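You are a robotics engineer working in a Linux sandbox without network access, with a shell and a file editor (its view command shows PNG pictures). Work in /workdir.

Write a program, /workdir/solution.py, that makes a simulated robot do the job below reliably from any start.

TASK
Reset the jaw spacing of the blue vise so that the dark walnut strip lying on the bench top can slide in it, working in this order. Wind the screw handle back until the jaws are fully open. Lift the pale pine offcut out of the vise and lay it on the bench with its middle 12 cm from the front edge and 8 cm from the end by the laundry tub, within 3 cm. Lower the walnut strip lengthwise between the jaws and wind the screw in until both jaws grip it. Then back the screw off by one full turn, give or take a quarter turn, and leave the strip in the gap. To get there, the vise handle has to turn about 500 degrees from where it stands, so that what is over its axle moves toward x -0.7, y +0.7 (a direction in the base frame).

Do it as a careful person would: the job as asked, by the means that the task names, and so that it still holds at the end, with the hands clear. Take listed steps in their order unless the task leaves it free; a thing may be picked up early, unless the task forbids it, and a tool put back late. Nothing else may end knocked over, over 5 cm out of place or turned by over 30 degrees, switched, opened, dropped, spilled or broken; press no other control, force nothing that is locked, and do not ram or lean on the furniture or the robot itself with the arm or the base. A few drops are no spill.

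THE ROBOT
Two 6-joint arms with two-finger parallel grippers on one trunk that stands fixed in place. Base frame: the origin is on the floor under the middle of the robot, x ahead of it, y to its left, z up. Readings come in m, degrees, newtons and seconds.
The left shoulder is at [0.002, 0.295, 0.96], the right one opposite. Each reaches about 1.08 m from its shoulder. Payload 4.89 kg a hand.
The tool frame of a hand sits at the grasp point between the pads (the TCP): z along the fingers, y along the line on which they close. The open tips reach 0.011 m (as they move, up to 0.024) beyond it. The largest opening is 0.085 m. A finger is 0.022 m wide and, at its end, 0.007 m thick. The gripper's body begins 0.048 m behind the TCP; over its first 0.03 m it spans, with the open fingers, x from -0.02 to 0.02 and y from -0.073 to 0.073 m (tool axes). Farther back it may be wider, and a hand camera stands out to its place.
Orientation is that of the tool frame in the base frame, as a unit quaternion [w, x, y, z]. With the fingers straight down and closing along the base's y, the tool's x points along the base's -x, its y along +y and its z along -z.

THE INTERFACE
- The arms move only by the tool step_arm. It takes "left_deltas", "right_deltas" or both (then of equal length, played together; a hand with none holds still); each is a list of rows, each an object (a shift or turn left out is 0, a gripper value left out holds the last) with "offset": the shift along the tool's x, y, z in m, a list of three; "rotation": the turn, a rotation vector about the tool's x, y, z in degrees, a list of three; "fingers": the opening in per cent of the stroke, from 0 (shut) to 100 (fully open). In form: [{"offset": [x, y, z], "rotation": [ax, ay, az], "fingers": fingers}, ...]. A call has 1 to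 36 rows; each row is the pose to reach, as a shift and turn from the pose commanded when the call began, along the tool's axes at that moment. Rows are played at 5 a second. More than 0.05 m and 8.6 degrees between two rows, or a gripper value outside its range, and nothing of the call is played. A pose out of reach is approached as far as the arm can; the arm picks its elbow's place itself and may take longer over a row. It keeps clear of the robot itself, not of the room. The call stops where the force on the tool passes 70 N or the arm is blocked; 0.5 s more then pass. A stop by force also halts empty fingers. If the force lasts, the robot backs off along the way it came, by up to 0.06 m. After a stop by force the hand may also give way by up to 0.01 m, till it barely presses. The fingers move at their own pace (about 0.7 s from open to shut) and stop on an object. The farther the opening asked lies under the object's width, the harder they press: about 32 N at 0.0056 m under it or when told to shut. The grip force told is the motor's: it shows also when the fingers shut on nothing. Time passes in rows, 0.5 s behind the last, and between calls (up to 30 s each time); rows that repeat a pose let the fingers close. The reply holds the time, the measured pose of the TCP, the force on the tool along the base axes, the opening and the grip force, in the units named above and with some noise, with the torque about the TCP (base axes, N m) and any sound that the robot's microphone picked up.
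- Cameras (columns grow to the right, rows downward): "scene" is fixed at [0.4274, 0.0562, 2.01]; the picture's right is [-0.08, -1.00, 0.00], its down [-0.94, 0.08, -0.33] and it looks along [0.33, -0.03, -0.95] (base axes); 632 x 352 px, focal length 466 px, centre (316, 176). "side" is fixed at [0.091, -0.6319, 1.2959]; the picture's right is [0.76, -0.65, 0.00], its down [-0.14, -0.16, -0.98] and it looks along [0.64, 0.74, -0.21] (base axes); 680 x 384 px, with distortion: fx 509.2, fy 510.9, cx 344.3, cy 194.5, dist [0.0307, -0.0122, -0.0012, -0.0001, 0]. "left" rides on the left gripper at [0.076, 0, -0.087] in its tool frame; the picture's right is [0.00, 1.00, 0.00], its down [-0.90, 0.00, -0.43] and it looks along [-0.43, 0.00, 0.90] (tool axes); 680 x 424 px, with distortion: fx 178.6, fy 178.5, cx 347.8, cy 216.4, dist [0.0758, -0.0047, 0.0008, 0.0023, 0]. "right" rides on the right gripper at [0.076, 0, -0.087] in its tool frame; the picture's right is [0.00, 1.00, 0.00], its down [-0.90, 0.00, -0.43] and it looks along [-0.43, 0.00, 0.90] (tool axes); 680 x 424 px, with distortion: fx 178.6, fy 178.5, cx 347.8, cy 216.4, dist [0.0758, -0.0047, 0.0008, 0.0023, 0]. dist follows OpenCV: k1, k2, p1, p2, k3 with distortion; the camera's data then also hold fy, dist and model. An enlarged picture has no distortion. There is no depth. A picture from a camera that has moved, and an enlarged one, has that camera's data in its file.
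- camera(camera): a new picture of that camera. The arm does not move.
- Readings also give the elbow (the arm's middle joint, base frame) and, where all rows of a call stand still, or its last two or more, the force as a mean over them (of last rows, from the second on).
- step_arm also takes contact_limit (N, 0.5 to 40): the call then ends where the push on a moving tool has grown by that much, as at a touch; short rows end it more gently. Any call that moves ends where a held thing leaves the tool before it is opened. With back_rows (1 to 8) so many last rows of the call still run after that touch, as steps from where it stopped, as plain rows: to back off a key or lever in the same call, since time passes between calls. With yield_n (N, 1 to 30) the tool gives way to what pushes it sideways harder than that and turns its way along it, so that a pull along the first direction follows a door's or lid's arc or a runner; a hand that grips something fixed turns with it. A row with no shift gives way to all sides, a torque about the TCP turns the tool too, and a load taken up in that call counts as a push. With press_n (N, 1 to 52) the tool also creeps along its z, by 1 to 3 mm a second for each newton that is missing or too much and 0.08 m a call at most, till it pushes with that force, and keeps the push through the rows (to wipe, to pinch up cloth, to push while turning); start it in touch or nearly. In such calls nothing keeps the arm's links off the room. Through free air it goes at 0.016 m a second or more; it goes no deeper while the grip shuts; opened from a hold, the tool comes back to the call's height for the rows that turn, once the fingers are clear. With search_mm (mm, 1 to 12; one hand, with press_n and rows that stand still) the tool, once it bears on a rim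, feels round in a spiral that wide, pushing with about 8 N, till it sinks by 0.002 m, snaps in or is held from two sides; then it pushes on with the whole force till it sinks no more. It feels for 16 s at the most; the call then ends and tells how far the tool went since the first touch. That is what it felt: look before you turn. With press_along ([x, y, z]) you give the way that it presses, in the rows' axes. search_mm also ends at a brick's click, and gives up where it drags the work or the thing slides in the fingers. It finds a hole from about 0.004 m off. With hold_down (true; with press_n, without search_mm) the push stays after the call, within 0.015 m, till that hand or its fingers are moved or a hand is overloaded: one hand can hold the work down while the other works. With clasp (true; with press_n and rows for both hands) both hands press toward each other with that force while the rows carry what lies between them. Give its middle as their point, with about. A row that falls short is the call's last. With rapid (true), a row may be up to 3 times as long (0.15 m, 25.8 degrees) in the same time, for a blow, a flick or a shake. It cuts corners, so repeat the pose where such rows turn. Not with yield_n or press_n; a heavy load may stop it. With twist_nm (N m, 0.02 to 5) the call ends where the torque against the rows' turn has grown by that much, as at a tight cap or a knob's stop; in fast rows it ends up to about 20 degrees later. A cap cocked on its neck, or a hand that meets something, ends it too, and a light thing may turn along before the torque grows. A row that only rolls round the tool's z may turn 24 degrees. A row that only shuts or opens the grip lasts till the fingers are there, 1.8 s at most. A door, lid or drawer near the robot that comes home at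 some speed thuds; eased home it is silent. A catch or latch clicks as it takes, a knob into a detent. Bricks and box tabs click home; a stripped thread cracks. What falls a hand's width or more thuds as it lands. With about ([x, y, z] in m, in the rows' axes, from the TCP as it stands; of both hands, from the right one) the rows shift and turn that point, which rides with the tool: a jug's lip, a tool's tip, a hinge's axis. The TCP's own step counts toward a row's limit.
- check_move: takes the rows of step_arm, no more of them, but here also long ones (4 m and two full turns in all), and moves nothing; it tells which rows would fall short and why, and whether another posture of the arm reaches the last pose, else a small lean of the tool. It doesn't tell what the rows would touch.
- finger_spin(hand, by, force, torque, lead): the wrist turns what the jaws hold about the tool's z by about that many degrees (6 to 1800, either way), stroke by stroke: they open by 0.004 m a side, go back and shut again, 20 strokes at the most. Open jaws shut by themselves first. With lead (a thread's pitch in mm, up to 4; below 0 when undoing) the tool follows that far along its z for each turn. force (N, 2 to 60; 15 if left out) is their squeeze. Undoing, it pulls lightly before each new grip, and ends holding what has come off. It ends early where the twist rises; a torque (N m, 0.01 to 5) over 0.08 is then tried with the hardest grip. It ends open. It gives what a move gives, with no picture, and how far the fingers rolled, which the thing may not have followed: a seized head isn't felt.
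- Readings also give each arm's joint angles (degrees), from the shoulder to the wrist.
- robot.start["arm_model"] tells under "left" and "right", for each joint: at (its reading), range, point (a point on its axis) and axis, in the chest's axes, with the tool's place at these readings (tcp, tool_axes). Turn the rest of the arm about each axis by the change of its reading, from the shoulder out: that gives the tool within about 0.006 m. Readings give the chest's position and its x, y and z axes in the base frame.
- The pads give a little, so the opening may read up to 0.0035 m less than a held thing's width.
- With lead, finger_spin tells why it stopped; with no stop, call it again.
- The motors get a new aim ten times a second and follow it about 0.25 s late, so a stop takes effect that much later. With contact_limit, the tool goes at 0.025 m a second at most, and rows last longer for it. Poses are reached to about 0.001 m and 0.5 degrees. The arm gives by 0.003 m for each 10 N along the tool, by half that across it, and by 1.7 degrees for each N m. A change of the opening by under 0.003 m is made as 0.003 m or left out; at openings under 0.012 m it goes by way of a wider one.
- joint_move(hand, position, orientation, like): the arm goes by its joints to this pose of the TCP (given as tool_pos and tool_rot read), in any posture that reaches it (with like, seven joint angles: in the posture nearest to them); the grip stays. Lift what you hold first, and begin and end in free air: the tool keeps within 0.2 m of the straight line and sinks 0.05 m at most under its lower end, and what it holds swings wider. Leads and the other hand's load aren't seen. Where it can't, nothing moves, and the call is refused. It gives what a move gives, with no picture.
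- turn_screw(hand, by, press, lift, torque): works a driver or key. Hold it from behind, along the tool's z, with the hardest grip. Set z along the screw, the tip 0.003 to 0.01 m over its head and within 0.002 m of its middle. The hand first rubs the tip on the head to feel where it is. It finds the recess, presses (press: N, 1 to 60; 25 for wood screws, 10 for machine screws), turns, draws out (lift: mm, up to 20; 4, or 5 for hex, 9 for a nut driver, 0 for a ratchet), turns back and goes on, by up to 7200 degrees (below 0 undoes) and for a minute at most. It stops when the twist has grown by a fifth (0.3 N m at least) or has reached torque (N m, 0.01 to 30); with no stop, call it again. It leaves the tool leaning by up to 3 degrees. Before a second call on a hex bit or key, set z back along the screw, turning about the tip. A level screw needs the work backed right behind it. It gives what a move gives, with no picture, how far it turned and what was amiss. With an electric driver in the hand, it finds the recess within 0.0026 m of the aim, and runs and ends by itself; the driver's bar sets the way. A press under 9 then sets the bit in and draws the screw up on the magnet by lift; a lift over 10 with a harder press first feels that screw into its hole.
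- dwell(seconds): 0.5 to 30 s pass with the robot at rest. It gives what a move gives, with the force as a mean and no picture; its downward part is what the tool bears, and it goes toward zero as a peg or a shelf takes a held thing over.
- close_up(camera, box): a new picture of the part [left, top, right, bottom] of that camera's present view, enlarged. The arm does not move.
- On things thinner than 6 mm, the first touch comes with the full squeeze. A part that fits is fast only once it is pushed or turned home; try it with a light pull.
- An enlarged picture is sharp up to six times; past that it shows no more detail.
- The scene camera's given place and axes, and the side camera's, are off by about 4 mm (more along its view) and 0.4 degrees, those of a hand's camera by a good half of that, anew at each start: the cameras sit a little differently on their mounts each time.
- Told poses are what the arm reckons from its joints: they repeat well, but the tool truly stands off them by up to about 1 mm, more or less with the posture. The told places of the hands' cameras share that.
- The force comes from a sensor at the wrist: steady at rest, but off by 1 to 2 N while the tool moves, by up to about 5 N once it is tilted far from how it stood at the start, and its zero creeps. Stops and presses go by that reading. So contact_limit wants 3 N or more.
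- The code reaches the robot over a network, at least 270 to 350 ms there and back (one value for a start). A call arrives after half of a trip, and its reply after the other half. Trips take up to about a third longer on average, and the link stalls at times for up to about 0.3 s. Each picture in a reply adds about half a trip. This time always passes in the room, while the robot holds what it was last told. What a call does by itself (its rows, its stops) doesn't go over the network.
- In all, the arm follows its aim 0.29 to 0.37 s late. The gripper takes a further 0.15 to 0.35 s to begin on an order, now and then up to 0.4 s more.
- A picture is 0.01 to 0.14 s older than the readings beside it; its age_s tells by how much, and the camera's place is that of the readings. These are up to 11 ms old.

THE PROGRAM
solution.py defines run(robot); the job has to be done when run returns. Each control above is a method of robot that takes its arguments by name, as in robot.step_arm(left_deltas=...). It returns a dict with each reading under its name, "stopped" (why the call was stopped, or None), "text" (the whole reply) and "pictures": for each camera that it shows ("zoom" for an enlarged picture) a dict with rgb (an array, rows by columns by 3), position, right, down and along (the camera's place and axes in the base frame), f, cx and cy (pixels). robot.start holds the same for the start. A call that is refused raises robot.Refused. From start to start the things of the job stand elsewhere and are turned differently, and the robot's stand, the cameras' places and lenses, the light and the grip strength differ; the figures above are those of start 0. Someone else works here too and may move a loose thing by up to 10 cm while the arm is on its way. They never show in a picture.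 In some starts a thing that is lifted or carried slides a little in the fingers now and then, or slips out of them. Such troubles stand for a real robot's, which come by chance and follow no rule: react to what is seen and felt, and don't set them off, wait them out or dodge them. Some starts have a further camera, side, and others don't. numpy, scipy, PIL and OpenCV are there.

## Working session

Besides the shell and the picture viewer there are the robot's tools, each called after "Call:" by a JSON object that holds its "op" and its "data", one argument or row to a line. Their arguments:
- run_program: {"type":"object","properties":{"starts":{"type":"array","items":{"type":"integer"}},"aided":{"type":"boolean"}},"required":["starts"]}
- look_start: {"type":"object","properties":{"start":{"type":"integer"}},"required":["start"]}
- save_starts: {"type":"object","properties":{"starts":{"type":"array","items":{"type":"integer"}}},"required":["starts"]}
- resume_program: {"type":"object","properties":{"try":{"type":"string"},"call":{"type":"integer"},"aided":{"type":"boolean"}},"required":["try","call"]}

Start 0 reads:
t: 0.0
left_tool_pos: [0.3654, 0.1312, 1.3049]
left_tool_rot: [0.001, 0.0, 1.0, 0.0]
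left_wrist_force: [0.0, 0.0, 0.0]
left_moment: [0.0, 0.0, 0.0]
left_width: 0.0852
left_grip_force: 0.0
left_joint angles: [24.8, -7.7, 0.0, 72.7, 65.0, 90.0, 24.8]
left_elbow: [0.005, 0.4381, 1.381]
right_tool_pos: [0.3413, -0.1846, 1.3246]
right_tool_rot: [0.0, 0.0, 1.0, 0.0]
right_wrist_force: [0.0, 0.0, 0.0]
right_moment: [0.0, 0.0, 0.0]
right_width: 0.0852
right_grip_force: 0.0
right_joint angles: [18.5, -13.5, 0.0, 74.0, 60.4, 90.0, 18.5]
right_elbow: [-0.0359, -0.445, 1.3731]
chest position: [0.0002, -0.0001, 0.9599]
chest axes: [[1.0, 0.0, 0.0], [0.0, 1.0, 0.0], [0.0, 0.0, 1.0]]
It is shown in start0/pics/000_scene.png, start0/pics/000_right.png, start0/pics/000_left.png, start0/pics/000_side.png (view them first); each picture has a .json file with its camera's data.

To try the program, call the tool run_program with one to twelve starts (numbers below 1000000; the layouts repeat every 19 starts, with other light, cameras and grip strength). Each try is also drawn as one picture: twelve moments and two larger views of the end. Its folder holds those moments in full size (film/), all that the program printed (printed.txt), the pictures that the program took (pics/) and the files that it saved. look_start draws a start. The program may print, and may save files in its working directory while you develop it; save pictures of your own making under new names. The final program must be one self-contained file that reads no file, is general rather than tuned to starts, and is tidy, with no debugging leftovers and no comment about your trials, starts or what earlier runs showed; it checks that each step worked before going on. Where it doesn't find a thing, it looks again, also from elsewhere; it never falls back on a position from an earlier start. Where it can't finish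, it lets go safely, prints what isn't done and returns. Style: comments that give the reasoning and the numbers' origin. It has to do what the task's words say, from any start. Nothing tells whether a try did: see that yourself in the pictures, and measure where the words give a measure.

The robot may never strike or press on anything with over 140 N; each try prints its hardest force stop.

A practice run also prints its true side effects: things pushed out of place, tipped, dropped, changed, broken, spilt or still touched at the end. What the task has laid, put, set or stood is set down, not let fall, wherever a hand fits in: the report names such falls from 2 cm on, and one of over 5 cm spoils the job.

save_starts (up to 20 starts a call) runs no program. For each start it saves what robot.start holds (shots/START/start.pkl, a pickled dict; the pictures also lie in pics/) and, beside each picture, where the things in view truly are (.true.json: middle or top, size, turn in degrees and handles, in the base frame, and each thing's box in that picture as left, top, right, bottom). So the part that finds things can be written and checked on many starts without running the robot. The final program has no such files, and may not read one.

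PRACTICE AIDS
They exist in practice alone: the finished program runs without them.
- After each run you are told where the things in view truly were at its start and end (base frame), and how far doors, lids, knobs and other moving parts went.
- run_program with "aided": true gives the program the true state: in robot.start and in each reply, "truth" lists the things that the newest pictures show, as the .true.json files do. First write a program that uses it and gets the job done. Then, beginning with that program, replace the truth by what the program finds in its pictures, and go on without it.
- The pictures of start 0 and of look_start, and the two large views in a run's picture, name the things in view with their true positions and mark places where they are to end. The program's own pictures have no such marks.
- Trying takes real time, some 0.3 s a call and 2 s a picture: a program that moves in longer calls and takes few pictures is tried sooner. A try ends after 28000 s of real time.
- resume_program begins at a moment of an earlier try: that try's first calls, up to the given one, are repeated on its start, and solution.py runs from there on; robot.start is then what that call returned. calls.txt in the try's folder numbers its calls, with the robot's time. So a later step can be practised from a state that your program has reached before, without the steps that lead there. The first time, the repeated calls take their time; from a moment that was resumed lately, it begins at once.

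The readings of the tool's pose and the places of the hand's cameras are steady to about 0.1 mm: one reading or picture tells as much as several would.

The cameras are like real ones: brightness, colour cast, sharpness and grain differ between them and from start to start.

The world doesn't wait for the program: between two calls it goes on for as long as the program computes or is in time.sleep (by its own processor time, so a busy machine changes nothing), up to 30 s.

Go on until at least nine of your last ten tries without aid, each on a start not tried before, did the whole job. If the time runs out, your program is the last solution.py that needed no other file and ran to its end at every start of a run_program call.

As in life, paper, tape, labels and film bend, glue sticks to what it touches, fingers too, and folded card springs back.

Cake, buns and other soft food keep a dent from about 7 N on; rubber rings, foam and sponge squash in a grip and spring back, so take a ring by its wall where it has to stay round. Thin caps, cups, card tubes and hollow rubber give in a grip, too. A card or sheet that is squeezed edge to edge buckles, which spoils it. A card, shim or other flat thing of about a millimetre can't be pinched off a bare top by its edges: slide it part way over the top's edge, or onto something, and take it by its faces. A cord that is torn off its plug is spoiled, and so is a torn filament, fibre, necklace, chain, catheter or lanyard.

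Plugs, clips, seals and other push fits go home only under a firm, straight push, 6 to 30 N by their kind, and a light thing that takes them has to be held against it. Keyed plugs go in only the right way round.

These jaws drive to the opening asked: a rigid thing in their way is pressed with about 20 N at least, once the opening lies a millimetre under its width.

```bash
cd /workdir; ls -laR . | head -50; cat start0/pics/*.json; nproc; free -g
```

```text
.:
total 16
drwxr-xr-x  4 agent agent 4096 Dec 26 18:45 .
drwxr-xr-x 22 root  root  4096 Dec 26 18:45 ..
drwxr-xr-x  2 agent agent 4096 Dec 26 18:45 pics
drwxr-xr-x  3 agent agent 4096 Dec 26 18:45 start0

./pics:
total 8
drwxr-xr-x 2 agent agent 4096 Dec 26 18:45 .
drwxr-xr-x 4 agent agent 4096 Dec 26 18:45 ..

./start0:
total 12
drwxr-xr-x 3 agent agent 4096 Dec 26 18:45 .
drwxr-xr-x 4 agent agent 4096 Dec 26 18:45 ..
drwxr-xr-x 2 agent agent 4096 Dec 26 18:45 pics

./start0/pics:
total 1344
drwxr-xr-x 2 agent agent   4096 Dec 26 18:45 .
drwxr-xr-x 3 agent agent   4096 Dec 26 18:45 ..
-rw-r--r-- 1 agent agent    270 Jan  1  1970 000_left.json
-rw-r--r-- 1 agent agent 356517 Jan  1  1970 000_left.png
-rw-r--r-- 1 agent agent    272 Jan  1  1970 000_right.json
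-rw-r--r-- 1 agent agent 347786 Jan  1  1970 000_right.png
-rw-r--r-- 1 agent agent    196 Jan  1  1970 000_scene.json
-rw-r--r-- 1 agent agent 310063 Jan  1  1970 000_scene.png
-rw-r--r-- 1 agent agent    277 Jan  1  1970 000_side.json
-rw-r--r-- 1 agent agent 328051 Jan  1  1970 000_side.png
{"position": [0.29, 0.131, 1.3918], "right": [0.0009, 1.0, 0.0013], "down": [0.9027, -0.0014, 0.4302], "along": [0.4302, 0.0009, -0.9027], "f": 178.6, "cx": 347.8, "cy": 216.4, "fy": 178.5, "dist": [0.0758, -0.0047, 0.0008, 0.0023, 0], "model": "radial", "age_s": 0.028}{"position": [0.2653, -0.1845, 1.4107], "right": [0.0006, 1.0, 0.0016], "down": [0.903, -0.0013, 0.4295], "along": [0.4295, 0.0012, -0.903], "f": 178.6, "cx": 347.8, "cy": 216.4, "fy": 178.5, "dist": [0.0758, -0.0047, 0.0008, 0.0023, 0], "model": "radial", "age_s": 0.048}{"position": [0.4274, 0.0562, 2.01], "right": [-0.0808, -0.9967, 0.0], "down": [-0.942, 0.0764, -0.3268], "along": [0.3257, -0.0264, -0.9451], "f": 466.2, "cx": 316.0, "cy": 176.0, "age_s": 0.088}{"position": [0.091, -0.6319, 1.2959], "right": [0.7601, -0.6498, 0.0], "down": [-0.1369, -0.1602, -0.9775], "along": [0.6352, 0.743, -0.2107], "f": 509.2, "cx": 344.3, "cy": 194.5, "fy": 510.9, "dist": [0.0307, -0.0122, -0.0012, -0.0001, 0], "model": "radial", "age_s": 0.063}2
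               total        used        free      shared  buff/cache   available
Mem:               3           0           3           0           0           3
Swap:              0           0           0
```

View /workdir/start0/pics/000_scene.png

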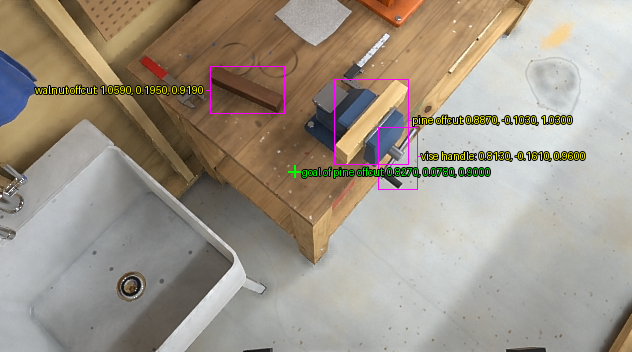

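View /workdir/start0/pics/000_right.png

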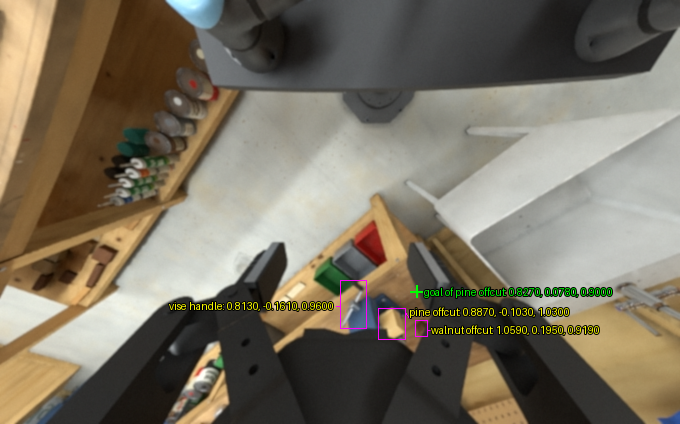

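View /workdir/start0/pics/000_left.png

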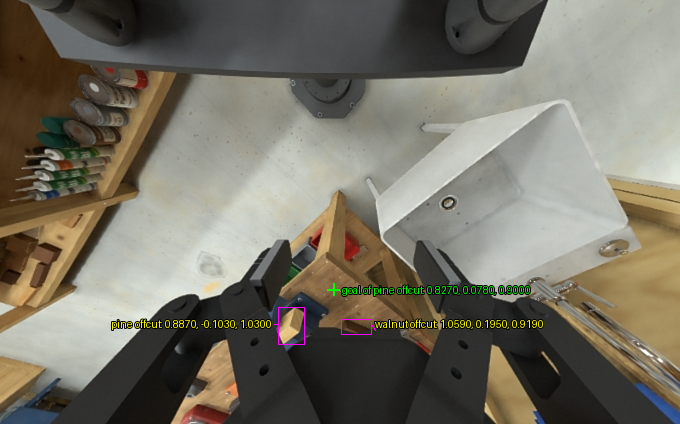

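View /workdir/start0/pics/000_side.png

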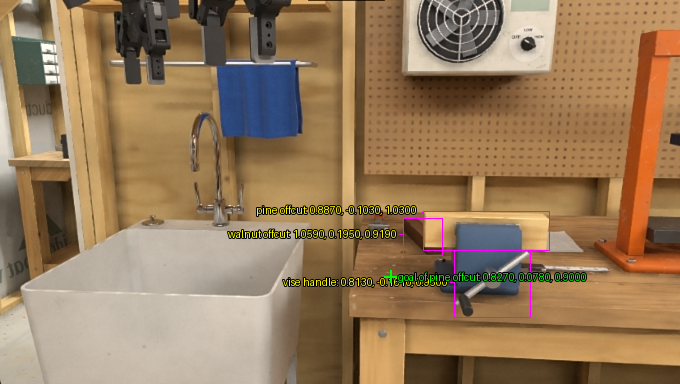

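Call:
{"op": "save_starts", "data": {
  "starts": [0,1,2,3,4,5,6,7,8,9,10,11,12,13,14,15,16,17,18]
}}

```text
shots/0: start.pkl, pics/000_scene.true.json, pics/000_right.true.json, pics/000_left.true.json, pics/000_side.true.json
shots/1: start.pkl, pics/000_scene.true.json, pics/000_right.true.json, pics/000_left.true.json, pics/000_side.true.json
shots/2: start.pkl, pics/000_scene.true.json, pics/000_right.true.json, pics/000_left.true.json, pics/000_side.true.json
shots/3: start.pkl, pics/000_scene.true.json, pics/000_right.true.json, pics/000_left.true.json, pics/000_side.true.json
shots/4: start.pkl, pics/000_scene.true.json, pics/000_right.true.json, pics/000_left.true.json, pics/000_side.true.json
shots/5: start.pkl, pics/000_scene.true.json, pics/000_right.true.json, pics/000_left.true.json, pics/000_side.true.json
shots/6: start.pkl, pics/000_scene.true.json, pics/000_right.true.json, pics/000_left.true.json, pics/000_side.true.json
shots/7: start.pkl, pics/000_scene.true.json, pics/000_right.true.json, pics/000_left.true.json, pics/000_side.true.json
shots/8: start.pkl, pics/000_scene.true.json, pics/000_right.true.json, pics/000_left.true.json, pics/000_side.true.json
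shots/9: start.pkl, pics/000_scene.true.json, pics/000_right.true.json, pics/000_left.true.json, pics/000_side.true.json
shots/10: start.pkl, pics/000_scene.true.json, pics/000_right.true.json, pics/000_left.true.json, pics/000_side.true.json
shots/11: start.pkl, pics/000_scene.true.json, pics/000_right.true.json, pics/000_left.true.json, pics/000_side.true.json
shots/12: start.pkl, pics/000_scene.true.json, pics/000_right.true.json, pics/000_left.true.json, pics/000_side.true.json
shots/13: start.pkl, pics/000_scene.true.json, pics/000_right.true.json, pics/000_left.true.json, pics/000_side.true.json
shots/14: start.pkl, pics/000_scene.true.json, pics/000_right.true.json, pics/000_left.true.json, pics/000_side.true.json
shots/15: start.pkl, pics/000_scene.true.json, pics/000_right.true.json, pics/000_left.true.json, pics/000_side.true.json
shots/16: start.pkl, pics/000_scene.true.json, pics/000_right.true.json, pics/000_left.true.json, pics/000_side.true.json
shots/17: start.pkl, pics/000_scene.true.json, pics/000_right.true.json, pics/000_left.true.json, pics/000_side.true.json
shots/18: start.pkl, pics/000_scene.true.json, pics/000_right.true.json, pics/000_left.true.json, pics/000_side.true.json
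```

```bash
cd /workdir; ls shots/0 shots/0/pics; for f in shots/0/pics/*.true.json; do echo $f; cat $f; echo; done; python3 -c "
import pickle
s=pickle.load(open('shots/0/start.pkl','rb'))
for k,v in s.items():
    if k=='pictures':
        for c,p in v.items(): print(c,{a:(b if a!='rgb' else b.shape) for a,b in p.items()})
    else: print(k,':',v)
"; python3 -V; python3 -c "import cv2,scipy,numpy;print(cv2.__version__,scipy.__version__,numpy.__version__)"; pip list 2>/dev/null
```

```text
shots/0:
pics
start.pkl

shots/0/pics:
000_left.json
000_left.png
000_left.true.json
000_right.json
000_right.png
000_right.true.json
000_scene.json
000_scene.png
000_scene.true.json
000_side.json
000_side.png
000_side.true.json
shots/0/pics/000_left.true.json
{"time_s": 0.0, "things": [{"name": "vise handle", "centre": [0.813, -0.161, 0.96], "handles": [[0.769, -0.156, 0.931]], "moves": "turns", "axis": [0.71, 0.71, 0.0], "pivot": [0.826, -0.164, 0.97], "now": 499.8, "shut_open": [0.0, 2820.0]}, {"name": "pine offcut", "centre": [0.887, -0.103, 1.03], "size": [0.22, 0.038, 0.06], "yaw": 135.0, "tilt": 0, "foot_top_z": [1.0, 1.06], "box": [278, 307, 304, 344]}, {"name": "walnut offcut", "centre": [1.059, 0.195, 0.919], "size": [0.2, 0.038, 0.038], "yaw": -121.0, "tilt": 0, "foot_top_z": [0.9, 0.938], "box": [341, 319, 371, 334]}]}
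shots/0/pics/000_right.true.json
{"time_s": 0.0, "things": [{"name": "vise handle", "centre": [0.813, -0.161, 0.96], "handles": [[0.769, -0.156, 0.931]], "moves": "turns", "axis": [0.71, 0.71, 0.0], "pivot": [0.826, -0.164, 0.97], "now": 499.8, "shut_open": [0.0, 2820.0], "box": [340, 280, 366, 328]}, {"name": "pine offcut", "centre": [0.887, -0.103, 1.03], "size": [0.22, 0.038, 0.06], "yaw": 135.0, "tilt": 0, "foot_top_z": [1.0, 1.06], "box": [378, 308, 405, 339]}, {"name": "walnut offcut", "centre": [1.059, 0.195, 0.919], "size": [0.2, 0.038, 0.038], "yaw": -121.0, "tilt": 0, "foot_top_z": [0.9, 0.938], "box": [415, 320, 427, 336]}]}
shots/0/pics/000_scene.true.json
{"time_s": 0.0, "things": [{"name": "vise handle", "centre": [0.813, -0.161, 0.96], "handles": [[0.769, -0.156, 0.931]], "moves": "turns", "axis": [0.71, 0.71, 0.0], "pivot": [0.826, -0.164, 0.97], "now": 499.8, "shut_open": [0.0, 2820.0], "box": [378, 127, 417, 189]}, {"name": "pine offcut", "centre": [0.887, -0.103, 1.03], "size": [0.22, 0.038, 0.06], "yaw": 135.0, "tilt": 0, "foot_top_z": [1.0, 1.06], "box": [334, 79, 408, 164]}, {"name": "walnut offcut", "centre": [1.059, 0.195, 0.919], "size": [0.2, 0.038, 0.038], "yaw": -121.0, "tilt": 0, "foot_top_z": [0.9, 0.938], "box": [210, 66, 284, 113]}]}
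shots/0/pics/000_side.true.json
{"time_s": 0.0, "things": [{"name": "vise handle", "centre": [0.813, -0.161, 0.96], "handles": [[0.769, -0.156, 0.931]], "moves": "turns", "axis": [0.71, 0.71, 0.0], "pivot": [0.826, -0.164, 0.97], "now": 499.8, "shut_open": [0.0, 2820.0], "box": [454, 250, 530, 317]}, {"name": "pine offcut", "centre": [0.887, -0.103, 1.03], "size": [0.22, 0.038, 0.06], "yaw": 135.0, "tilt": 0, "foot_top_z": [1.0, 1.06], "box": [423, 211, 549, 250]}, {"name": "walnut offcut", "centre": [1.059, 0.195, 0.919], "size": [0.2, 0.038, 0.038], "yaw": -121.0, "tilt": 0, "foot_top_z": [0.9, 0.938], "box": [403, 218, 442, 255]}]}
stopped : None
text : t: 0.0
left_tool_pos: [0.3654, 0.1312, 1.3049]
left_tool_rot: [0.001, 0.0, 1.0, 0.0]
left_wrist_force: [0.0, 0.0, 0.0]
left_moment: [0.0, 0.0, 0.0]
left_width: 0.0852
left_grip_force: 0.0
left_joint angles: [24.8, -7.7, 0.0, 72.7, 65.0, 90.0, 24.8]
left_elbow: [0.005, 0.4381, 1.381]
right_tool_pos: [0.3413, -0.1846, 1.3246]
right_tool_rot: [0.0, 0.0, 1.0, 0.0]
right_wrist_force: [0.0, 0.0, 0.0]
right_moment: [0.0, 0.0, 0.0]
right_width: 0.0852
right_grip_force: 0.0
right_joint angles: [18.5, -13.5, 0.0, 74.0, 60.4, 90.0, 18.5]
right_elbow: [-0.0359, -0.445, 1.3731]
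chest position: [0.0002, -0.0001, 0.9599]
chest axes: [[1.0, 0.0, 0.0], [0.0, 1.0, 0.0], [0.0, 0.0, 1.0]]
t : 0.0
left_tool_pos : [0.3654, 0.1312, 1.3049]
left_tool_rot : [0.001, 0.0, 1.0, 0.0]
left_wrist_force : [0.0, 0.0, 0.0]
left_moment : [0.0, 0.0, 0.0]
left_width : 0.0852
left_grip_force : 0.0
left_joint angles : [24.8, -7.7, 0.0, 72.7, 65.0, 90.0, 24.8]
left_elbow : [0.005, 0.4381, 1.381]
right_tool_pos : [0.3413, -0.1846, 1.3246]
right_tool_rot : [0.0, 0.0, 1.0, 0.0]
right_wrist_force : [0.0, 0.0, 0.0]
right_moment : [0.0, 0.0, 0.0]
right_width : 0.0852
right_grip_force : 0.0
right_joint angles : [18.5, -13.5, 0.0, 74.0, 60.4, 90.0, 18.5]
right_elbow : [-0.0359, -0.445, 1.3731]
chest position : [0.0002, -0.0001, 0.9599]
chest axes : [[1.0, 0.0, 0.0], [0.0, 1.0, 0.0], [0.0, 0.0, 1.0]]
scene {'position': array([0.4274, 0.0562, 2.01  ]), 'right': array([-0.0808, -0.9967,  0.    ]), 'down': array([-0.942 ,  0.0764, -0.3268]), 'along': array([ 0.3257, -0.0264, -0.9451]), 'f': 466.2, 'cx': 316.0, 'cy': 176.0, 'age_s': 0.088, 'rgb': (352, 632, 3)}
right {'position': array([ 0.2653, -0.1845,  1.4107]), 'right': array([6.0e-04, 1.0e+00, 1.6e-03]), 'down': array([ 0.903 , -0.0013,  0.4295]), 'along': array([ 0.4295,  0.0012, -0.903 ]), 'f': 178.6, 'cx': 347.8, 'cy': 216.4, 'fy': 178.5, 'dist': array([ 0.0758, -0.0047,  0.0008,  0.0023,  0.    ]), 'model': 'radial', 'age_s': 0.048, 'rgb': (424, 680, 3)}
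left {'position': array([0.29  , 0.131 , 1.3918]), 'right': array([9.0e-04, 1.0e+00, 1.3e-03]), 'down': array([ 0.9027, -0.0014,  0.4302]), 'along': array([ 4.302e-01,  9.000e-04, -9.027e-01]), 'f': 178.6, 'cx': 347.8, 'cy': 216.4, 'fy': 178.5, 'dist': array([ 0.0758, -0.0047,  0.0008,  0.0023,  0.    ]), 'model': 'radial', 'age_s': 0.028, 'rgb': (424, 680, 3)}
side {'position': array([ 0.091 , -0.6319,  1.2959]), 'right': array([ 0.7601, -0.6498,  0.    ]), 'down': array([-0.1369, -0.1602, -0.9775]), 'along': array([ 0.6352,  0.743 , -0.2107]), 'f': 509.2, 'cx': 344.3, 'cy': 194.5, 'fy': 510.9, 'dist': array([ 0.0307, -0.0122, -0.0012, -0.0001,  0.    ]), 'model': 'radial', 'age_s': 0.063, 'rgb': (384, 680, 3)}
arm_model : {'left': {'at': [24.81, -7.7, 0.0, 72.67, 65.03, 90.0, 24.81], 'range': [[-170.0, 170.0], [-95.0, 112.0], [0.0, 0.0], [2.0, 164.0], [-66.0, 273.0], [-170.0, 170.0], [-175.0, 175.0]], 'point': [[0.06, 0.42, 0.0], [0.0021, 0.2947, 0.0], [0.0021, 0.2947, 0.0], [0.0054, 0.4375, 0.4212], [0.3278, 0.2885, 0.587], [0.2745, 0.1732, 0.587], [0.3654, 0.1312, 0.4871]], 'axis': [[0.0, 0.0, -1.0], [0.4196, 0.9077, 0.0], [0.0, 0.0, 0.0], [0.4196, 0.9077, 0.0], [-0.4196, -0.9077, 0.0], [0.9077, -0.4196, 0.001], [-0.0009, 0.0005, 1.0]], 'slides': [False, False, False, False, False, False, False], 'tcp': [0.3655, 0.1311, 0.345], 'tool_axes': [[-1.0, 0.0, -0.0009], [0.0, 1.0, -0.0005], [0.0009, -0.0005, -1.0]]}, 'right': {'at': [18.5, -13.52, 0.0, 73.97, 60.44, 90.01, 18.51], 'range': [[-170.0, 170.0], [-95.0, 112.0], [0.0, 0.0], [2.0, 164.0], [-66.0, 273.0], [-170.0, 170.0], [-175.0, 175.0]], 'point': [[0.06, -0.42, 0.0], [0.0162, -0.2891, 0.0], [0.0162, -0.2891, 0.0], [-0.0365, -0.4449, 0.4132], [0.2869, -0.3367, 0.6066], [0.2466, -0.2162, 0.6066], [0.3414, -0.1845,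 0.5065]], 'axis': [[0.0, 0.0, 1.0], [-0.3174, 0.9483, 0.0], [0.0, 0.0, 0.0], [-0.3174, 0.9483, 0.0], [0.3174, -0.9483, 0.0], [-0.9483, -0.3174, 0.0002], [-0.0001, -0.0003, -1.0]], 'slides': [False, False, False, False, False, False, False], 'tcp': [0.3414, -0.1846, 0.3645], 'tool_axes': [[-1.0, 0.0001, 0.0001], [0.0001, 1.0, -0.0003], [-0.0001, -0.0003, -1.0]]}}
Python 3.13.15
4.12.0 1.16.1 2.3.5
```

```bash
cd /workdir; mkdir -p dev; python3 -c "
import pickle,json,numpy as np
for i in range(19):
    s=pickle.load(open(f'shots/{i}/start.pkl','rb'))
    t=json.load(open(f'shots/{i}/pics/000_scene.true.json'))
    print(i, list(s['pictures']), s['pictures']['scene']['position'], s['pictures']['scene']['along'], s['pictures']['scene']['f'],s['pictures']['scene']['rgb'].shape, s['left_tool_pos'], s['right_tool_pos'], s['chest position'])
    for th in t['things']:
        print('    ',{k:v for k,v in th.items() if k not in('box','moves','foot_top_z')})
"
python3 -c "
from PIL import Image
ims=[Image.open(f'/workdir/shots/{i}/pics/000_scene.png').convert('RGB') for i in range(19)]
for k in range(0,19,6):
    sub=ims[k:k+6]
    W=max(i.width for i in sub);H=max(i.height for i in sub)
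    m=Image.new('RGB',(W*2,H*3))
    for j,im in enumerate(sub): m.paste(im,((j%2)*W,(j//2)*H))
    m.save(f'/workdir/dev/m{k//6}.png')
"
```

```text
0 ['scene', 'right', 'left', 'side'] [0.4274 0.0562 2.01  ] [ 0.3257 -0.0264 -0.9451] 466.2 (352, 632, 3) [0.3654, 0.1312, 1.3049] [0.3413, -0.1846, 1.3246] [0.0002, -0.0001, 0.9599]
     {'name': 'vise handle', 'centre': [0.813, -0.161, 0.96], 'handles': [[0.769, -0.156, 0.931]], 'axis': [0.71, 0.71, 0.0], 'pivot': [0.826, -0.164, 0.97], 'now': 499.8, 'shut_open': [0.0, 2820.0]}
     {'name': 'pine offcut', 'centre': [0.887, -0.103, 1.03], 'size': [0.22, 0.038, 0.06], 'yaw': 135.0, 'tilt': 0}
     {'name': 'walnut offcut', 'centre': [1.059, 0.195, 0.919], 'size': [0.2, 0.038, 0.038], 'yaw': -121.0, 'tilt': 0}
1 ['scene', 'right', 'left', 'side'] [0.6378 0.141  2.0408] [ 0.1783 -0.1349 -0.9747] 483.6 (352, 632, 3) [0.3645, 0.1322, 1.2646] [0.4855, -0.2811, 1.2557] [-0.0, 0.0001, 0.9598]
     {'name': 'vise handle', 'centre': [0.813, -0.161, 0.96], 'handles': [[0.769, -0.156, 0.931]], 'axis': [0.71, 0.71, 0.0], 'pivot': [0.826, -0.164, 0.97], 'now': 499.8, 'shut_open': [0.0, 2820.0]}
     {'name': 'pine offcut', 'centre': [0.887, -0.103, 1.03], 'size': [0.22, 0.038, 0.06], 'yaw': 135.0, 'tilt': 0}
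     {'name': 'machine bench front', 'top': [1.86, -0.969, 0.9], 'size': [3.0, 0.2], 'yaw': 135.0}
     {'name': 'walnut offcut', 'centre': [1.059, 0.185, 0.919], 'size': [0.2, 0.038, 0.038], 'yaw': 10.0, 'tilt': 0}
2 ['scene', 'right', 'left', 'side'] [ 0.4141 -0.0339  2.0003] [ 0.3293  0.0118 -0.9441] 459.9 (352, 632, 3) [0.3534, 0.1581, 1.3104] [0.411, -0.2368, 1.2923] [-0.0001, 0.0002, 0.96]
     {'name': 'vise handle', 'centre': [0.813, -0.161, 0.96], 'handles': [[0.769, -0.156, 0.931]], 'axis': [0.71, 0.71, 0.0], 'pivot': [0.826, -0.164, 0.97], 'now': 499.8, 'shut_open': [0.0, 2820.0]}
     {'name': 'pine offcut', 'centre': [0.887, -0.103, 1.03], 'size': [0.22, 0.038, 0.06], 'yaw': 135.0, 'tilt': 0}
     {'name': 'machine bench front', 'top': [1.86, -0.969, 0.9], 'size': [3.0, 0.2], 'yaw': 135.0}
     {'name': 'walnut offcut', 'centre': [1.027, 0.104, 0.919], 'size': [0.2, 0.038, 0.038], 'yaw': 135.0, 'tilt': 0}
3 ['scene', 'right', 'left', 'side'] [0.2597 0.0673 2.1344] [ 0.4241 -0.035  -0.905 ] 483.6 (352, 632, 3) [0.3537, 0.16, 1.2754] [0.3487, -0.6351, 1.2604] [0.0001, -0.0001, 0.9601]
     {'name': 'vise handle', 'centre': [0.813, -0.161, 0.96], 'handles': [[0.769, -0.156, 0.931]], 'axis': [0.71, 0.71, 0.0], 'pivot': [0.826, -0.164, 0.97], 'now': 499.8, 'shut_open': [0.0, 2820.0]}
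     {'name': 'pine offcut', 'centre': [0.887, -0.103, 1.03], 'size': [0.22, 0.038, 0.06], 'yaw': 135.0, 'tilt': 0}
     {'name': 'machine bench front', 'top': [1.86, -0.969, 0.9], 'size': [3.0, 0.2], 'yaw': 135.0}
     {'name': 'walnut offcut', 'centre': [1.054, 0.197, 0.919], 'size': [0.2, 0.038, 0.038], 'yaw': -26.0, 'tilt': 0}
4 ['scene', 'right', 'left', 'side'] [0.6357 0.1108 2.0325] [ 0.1626 -0.0884 -0.9827] 483.6 (352, 632, 3) [0.3654, 0.1299, 1.3172] [0.4419, -0.173, 1.2159] [0.0001, 0.0001, 0.9601]
     {'name': 'vise handle', 'centre': [0.813, -0.161, 0.96], 'handles': [[0.769, -0.156, 0.931]], 'axis': [0.71, 0.71, 0.0], 'pivot': [0.826, -0.164, 0.97], 'now': 499.8, 'shut_open': [0.0, 2820.0]}
     {'name': 'pine offcut', 'centre': [0.887, -0.103, 1.03], 'size': [0.22, 0.038, 0.06], 'yaw': 135.0, 'tilt': 0}
     {'name': 'machine bench front', 'top': [1.86, -0.969, 0.9], 'size': [3.0, 0.2], 'yaw': 135.0}
     {'name': 'walnut offcut', 'centre': [1.084, 0.166, 0.919], 'size': [0.2, 0.038, 0.038], 'yaw': -113.0, 'tilt': 0}
5 ['scene', 'right', 'left', 'side'] [0.6378 0.1215 2.0228] [ 0.1714 -0.0927 -0.9808] 483.6 (352, 632, 3) [0.3621, 0.1385, 1.276] [0.4183, -0.2234, 1.258] [0.0001, -0.0002, 0.9599]
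     {'name': 'vise handle', 'centre': [0.813, -0.161, 0.96], 'handles': [[0.769, -0.156, 0.931]], 'axis': [0.71, 0.71, 0.0], 'pivot': [0.826, -0.164, 0.97], 'now': 499.8, 'shut_open': [0.0, 2820.0]}
     {'name': 'pine offcut', 'centre': [0.887, -0.103, 1.03], 'size': [0.22, 0.038, 0.06], 'yaw': 135.0, 'tilt': 0}
     {'name': 'machine bench front', 'top': [1.86, -0.969, 0.9], 'size': [3.0, 0.2], 'yaw': 135.0}
     {'name': 'walnut offcut', 'centre': [1.034, 0.209, 0.919], 'size': [0.2, 0.038, 0.038], 'yaw': -129.0, 'tilt': 0}
6 ['scene', 'right', 'left', 'side'] [0.3846 0.1714 1.9853] [ 0.3344 -0.3142 -0.8885] 483.6 (352, 632, 3) [0.3704, 0.1161, 1.2448] [0.3374, -0.191, 1.3218] [-0.0, 0.0, 0.9599]
     {'name': 'vise handle', 'centre': [0.813, -0.161, 0.96], 'handles': [[0.769, -0.156, 0.931]], 'axis': [0.71, 0.71, 0.0], 'pivot': [0.826, -0.164, 0.97], 'now': 499.8, 'shut_open': [0.0, 2820.0]}
     {'name': 'pine offcut', 'centre': [0.887, -0.103, 1.03], 'size': [0.22, 0.038, 0.06], 'yaw': 135.0, 'tilt': 0}
     {'name': 'walnut offcut', 'centre': [1.049, 0.167, 0.919], 'size': [0.2, 0.038, 0.038], 'yaw': 166.0, 'tilt': 0}
7 ['scene', 'right', 'left', 'side'] [0.5878 0.2719 1.9807] [ 0.1206 -0.3148 -0.9415] 472.8 (352, 632, 3) [0.3603, 0.1434, 1.2658] [0.3546, -0.156, 1.2737] [-0.0001, 0.0001, 0.96]
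     {'name': 'vise handle', 'centre': [0.813, -0.161, 0.96], 'handles': [[0.769, -0.156, 0.931]], 'axis': [0.71, 0.71, 0.0], 'pivot': [0.826, -0.164, 0.97], 'now': 499.8, 'shut_open': [0.0, 2820.0]}
     {'name': 'pine offcut', 'centre': [0.887, -0.103, 1.03], 'size': [0.22, 0.038, 0.06], 'yaw': 135.0, 'tilt': 0}
     {'name': 'machine bench front', 'top': [1.86, -0.969, 0.9], 'size': [3.0, 0.2], 'yaw': 135.0}
     {'name': 'walnut offcut', 'centre': [1.029, 0.118, 0.919], 'size': [0.2, 0.038, 0.038], 'yaw': -43.0, 'tilt': 0}
8 ['scene', 'right', 'left', 'side'] [ 0.5796 -0.0649  2.0013] [ 0.1876  0.0314 -0.9817] 419.4 (352, 632, 3) [0.4223, 0.2165, 1.2692] [0.3585, -0.1479, 1.3264] [0.0, 0.0, 0.9601]
     {'name': 'vise handle', 'centre': [0.813, -0.161, 0.96], 'handles': [[0.769, -0.156, 0.931]], 'axis': [0.71, 0.71, 0.0], 'pivot': [0.826, -0.164, 0.97], 'now': 499.8, 'shut_open': [0.0, 2820.0]}
     {'name': 'pine offcut', 'centre': [0.887, -0.103, 1.03], 'size': [0.22, 0.038, 0.06], 'yaw': 135.0, 'tilt': 0}
     {'name': 'machine bench front', 'top': [1.86, -0.969, 0.9], 'size': [3.0, 0.2], 'yaw': 135.0}
     {'name': 'walnut offcut', 'centre': [1.025, 0.224, 0.919], 'size': [0.2, 0.038, 0.038], 'yaw': -49.0, 'tilt': 0}
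9 ['scene', 'right', 'left', 'side'] [0.5125 0.1403 1.9969] [ 0.2855 -0.1644 -0.9442] 483.6 (352, 632, 3) [0.3664, 0.1275, 1.2878] [0.4443, -0.166, 1.216] [-0.0, 0.0, 0.96]
     {'name': 'vise handle', 'centre': [0.813, -0.161, 0.96], 'handles': [[0.769, -0.156, 0.931]], 'axis': [0.71, 0.71, 0.0], 'pivot': [0.826, -0.164, 0.97], 'now': 499.8, 'shut_open': [0.0, 2820.0]}
     {'name': 'pine offcut', 'centre': [0.887, -0.103, 1.03], 'size': [0.22, 0.038, 0.06], 'yaw': 135.0, 'tilt': 0}
     {'name': 'walnut offcut', 'centre': [1.063, 0.155, 0.919], 'size': [0.2, 0.038, 0.038], 'yaw': -67.0, 'tilt': 0}
10 ['scene', 'right', 'left', 'side'] [0.5331 0.0471 2.0562] [ 0.2251 -0.0176 -0.9742] 462.4 (352, 632, 3) [0.3701, 0.1159, 1.281] [0.3357, -0.1951, 1.3051] [-0.0001, -0.0001, 0.9599]
     {'name': 'vise handle', 'centre': [0.813, -0.161, 0.96], 'handles': [[0.769, -0.156, 0.931]], 'axis': [0.71, 0.71, 0.0], 'pivot': [0.826, -0.164, 0.97], 'now': 499.8, 'shut_open': [0.0, 2820.0]}
     {'name': 'pine offcut', 'centre': [0.887, -0.103, 1.03], 'size': [0.22, 0.038, 0.06], 'yaw': 135.0, 'tilt': 0}
     {'name': 'machine bench front', 'top': [1.86, -0.969, 0.9], 'size': [3.0, 0.2], 'yaw': 135.0}
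     {'name': 'walnut offcut', 'centre': [1.081, 0.197, 0.919], 'size': [0.2, 0.038, 0.038], 'yaw': 18.0, 'tilt': 0}
11 ['scene', 'right', 'left', 'side'] [0.6438 0.2396 2.0175] [ 0.0513 -0.2785 -0.9591] 483.6 (352, 632, 3) [0.423, 0.2156, 1.2605] [0.3612, -0.1411, 1.3057] [0.0002, 0.0001, 0.9601]
     {'name': 'vise handle', 'centre': [0.813, -0.161, 0.96], 'handles': [[0.769, -0.156, 0.931]], 'axis': [0.71, 0.71, 0.0], 'pivot': [0.826, -0.164, 0.97], 'now': 499.8, 'shut_open': [0.0, 2820.0]}
     {'name': 'pine offcut', 'centre': [0.887, -0.103, 1.03], 'size': [0.22, 0.038, 0.06], 'yaw': 135.0, 'tilt': 0}
     {'name': 'machine bench front', 'top': [1.86, -0.969, 0.9], 'size': [3.0, 0.2], 'yaw': 135.0}
     {'name': 'walnut offcut', 'centre': [1.073, 0.207, 0.919], 'size': [0.2, 0.038, 0.038], 'yaw': 137.0, 'tilt': 0}
12 ['scene', 'right', 'left', 'side'] [ 0.5327 -0.0461  2.0149] [ 0.2261  0.0238 -0.9738] 433.6 (352, 632, 3) [0.3496, 0.1688, 1.328] [0.4198, -0.222, 1.2721] [-0.0001, -0.0001, 0.9602]
     {'name': 'vise handle', 'centre': [0.813, -0.161, 0.96], 'handles': [[0.769, -0.156, 0.931]], 'axis': [0.71, 0.71, 0.0], 'pivot': [0.826, -0.164, 0.97], 'now': 499.8, 'shut_open': [0.0, 2820.0]}
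     {'name': 'pine offcut', 'centre': [0.887, -0.103, 1.03], 'size': [0.22, 0.038, 0.06], 'yaw': 135.0, 'tilt': 0}
     {'name': 'machine bench front', 'top': [1.86, -0.969, 0.9], 'size': [3.0, 0.2], 'yaw': 135.0}
     {'name': 'walnut offcut', 'centre': [1.022, 0.216, 0.919], 'size': [0.2, 0.038, 0.038], 'yaw': 0.0, 'tilt': 0}
13 ['scene', 'right', 'left', 'side'] [0.6219 0.1004 2.0441] [ 0.1711 -0.1247 -0.9773] 483.6 (352, 632, 3) [0.35, 0.1667, 1.3294] [0.4226, -0.2147, 1.2637] [0.0001, 0.0, 0.96]
     {'name': 'vise handle', 'centre': [0.813, -0.161, 0.96], 'handles': [[0.769, -0.156, 0.931]], 'axis': [0.71, 0.71, 0.0], 'pivot': [0.826, -0.164, 0.97], 'now': 499.8, 'shut_open': [0.0, 2820.0]}
     {'name': 'pine offcut', 'centre': [0.892, -0.108, 1.03], 'size': [0.22, 0.038, 0.06], 'yaw': 135.0, 'tilt': 0}
     {'name': 'machine bench front', 'top': [1.86, -0.969, 0.9], 'size': [3.0, 0.2], 'yaw': 135.0}
     {'name': 'walnut offcut', 'centre': [1.048, 0.137, 0.919], 'size': [0.2, 0.038, 0.038], 'yaw': -65.0, 'tilt': 0}
14 ['scene', 'right', 'left', 'side'] [0.3583 0.0991 1.9755] [ 0.4492 -0.1368 -0.8829] 473.0 (352, 632, 3) [0.366, 0.1276, 1.2866] [0.3285, -0.2067, 1.3109] [0.0001, 0.0, 0.9599]
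     {'name': 'vise handle', 'centre': [0.848, -0.196, 0.96], 'handles': [[0.804, -0.192, 0.931]], 'axis': [0.71, 0.71, 0.0], 'pivot': [0.861, -0.199, 0.97], 'now': 499.8, 'shut_open': [0.0, 2820.0]}
     {'name': 'pine offcut', 'centre': [0.922, -0.139, 1.03], 'size': [0.22, 0.038, 0.06], 'yaw': 135.0, 'tilt': 0}
     {'name': 'walnut offcut', 'centre': [1.052, 0.122, 0.919], 'size': [0.2, 0.038, 0.038], 'yaw': -37.0, 'tilt': 0}
15 ['scene', 'right', 'left', 'side'] [0.4055 0.2423 1.9585] [ 0.4049 -0.2685 -0.874 ] 483.6 (352, 632, 3) [0.3571, 0.152, 1.2702] [0.3657, -0.13, 1.321] [0.0, -0.0001, 0.9603]
     {'name': 'vise handle', 'centre': [0.813, -0.161, 0.96], 'handles': [[0.769, -0.156, 0.931]], 'axis': [0.71, 0.71, 0.0], 'pivot': [0.826, -0.164, 0.97], 'now': 499.8, 'shut_open': [0.0, 2820.0]}
     {'name': 'pine offcut', 'centre': [0.887, -0.103, 1.03], 'size': [0.22, 0.038, 0.06], 'yaw': 135.0, 'tilt': 0}
     {'name': 'machine bench front', 'top': [1.86, -0.969, 0.9], 'size': [3.0, 0.2], 'yaw': 135.0}
     {'name': 'walnut offcut', 'centre': [1.041, 0.161, 0.919], 'size': [0.2, 0.038, 0.038], 'yaw': 91.0, 'tilt': 0}
16 ['scene', 'right', 'left', 'side'] [ 0.4235 -0.1627  1.9362] [ 0.3317  0.1363 -0.9335] 458.8 (352, 632, 3) [0.4422, 0.1723, 1.2527] [0.4286, -0.2042, 1.2725] [0.0001, -0.0, 0.9601]
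     {'name': 'vise handle', 'centre': [0.813, -0.161, 0.96], 'handles': [[0.769, -0.156, 0.931]], 'axis': [0.71, 0.71, 0.0], 'pivot': [0.826, -0.164, 0.97], 'now': 499.8, 'shut_open': [0.0, 2820.0]}
     {'name': 'pine offcut', 'centre': [0.887, -0.103, 1.03], 'size': [0.22, 0.038, 0.06], 'yaw': 135.0, 'tilt': 0}
     {'name': 'machine bench front', 'top': [1.86, -0.969, 0.9], 'size': [3.0, 0.2], 'yaw': 135.0}
     {'name': 'walnut offcut', 'centre': [1.009, 0.122, 0.919], 'size': [0.2, 0.038, 0.038], 'yaw': 135.0, 'tilt': 0}
     {'name': 'vise jaws', 'top': [0.884, -0.106, 1.0], 'size': [0.1, 0.042], 'yaw': -45.0}
17 ['scene', 'right', 'left', 'side'] [ 0.4434 -0.1586  1.9727] [ 0.3128  0.1294 -0.941 ] 452.1 (352, 632, 3) [0.4518, 0.1464, 1.2416] [0.3543, -0.1585, 1.332] [0.0001, -0.0002, 0.96]
     {'name': 'vise handle', 'centre': [0.813, -0.161, 0.96], 'handles': [[0.769, -0.156, 0.931]], 'axis': [0.71, 0.71, 0.0], 'pivot': [0.826, -0.164, 0.97], 'now': 499.8, 'shut_open': [0.0, 2820.0]}
     {'name': 'pine offcut', 'centre': [0.887, -0.103, 1.03], 'size': [0.22, 0.038, 0.06], 'yaw': 135.0, 'tilt': 0}
     {'name': 'machine bench front', 'top': [1.86, -0.969, 0.9], 'size': [3.0, 0.2], 'yaw': 135.0}
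     {'name': 'walnut offcut', 'centre': [1.034, 0.188, 0.919], 'size': [0.2, 0.038, 0.038], 'yaw': 171.0, 'tilt': 0}
18 ['scene', 'right', 'left', 'side'] [ 0.5333 -0.0882  1.9769] [ 0.2105  0.0567 -0.9759] 457.5 (352, 632, 3) [0.4573, 0.1281, 1.2164] [0.3562, -0.1521, 1.2976] [0.0, 0.0003, 0.96]
     {'name': 'vise handle', 'centre': [0.813, -0.161, 0.96], 'handles': [[0.769, -0.156, 0.931]], 'axis': [0.71, 0.71, 0.0], 'pivot': [0.826, -0.164, 0.97], 'now': 499.8, 'shut_open': [0.0, 2820.0]}
     {'name': 'pine offcut', 'centre': [0.887, -0.103, 1.03], 'size': [0.22, 0.038, 0.06], 'yaw': 135.0, 'tilt': 0}
     {'name': 'machine bench front', 'top': [1.86, -0.969, 0.9], 'size': [3.0, 0.2], 'yaw': 135.0}
     {'name': 'walnut offcut', 'centre': [1.015, 0.117, 0.919], 'size': [0.2, 0.038, 0.038], 'yaw': 131.0, 'tilt': 0}
```

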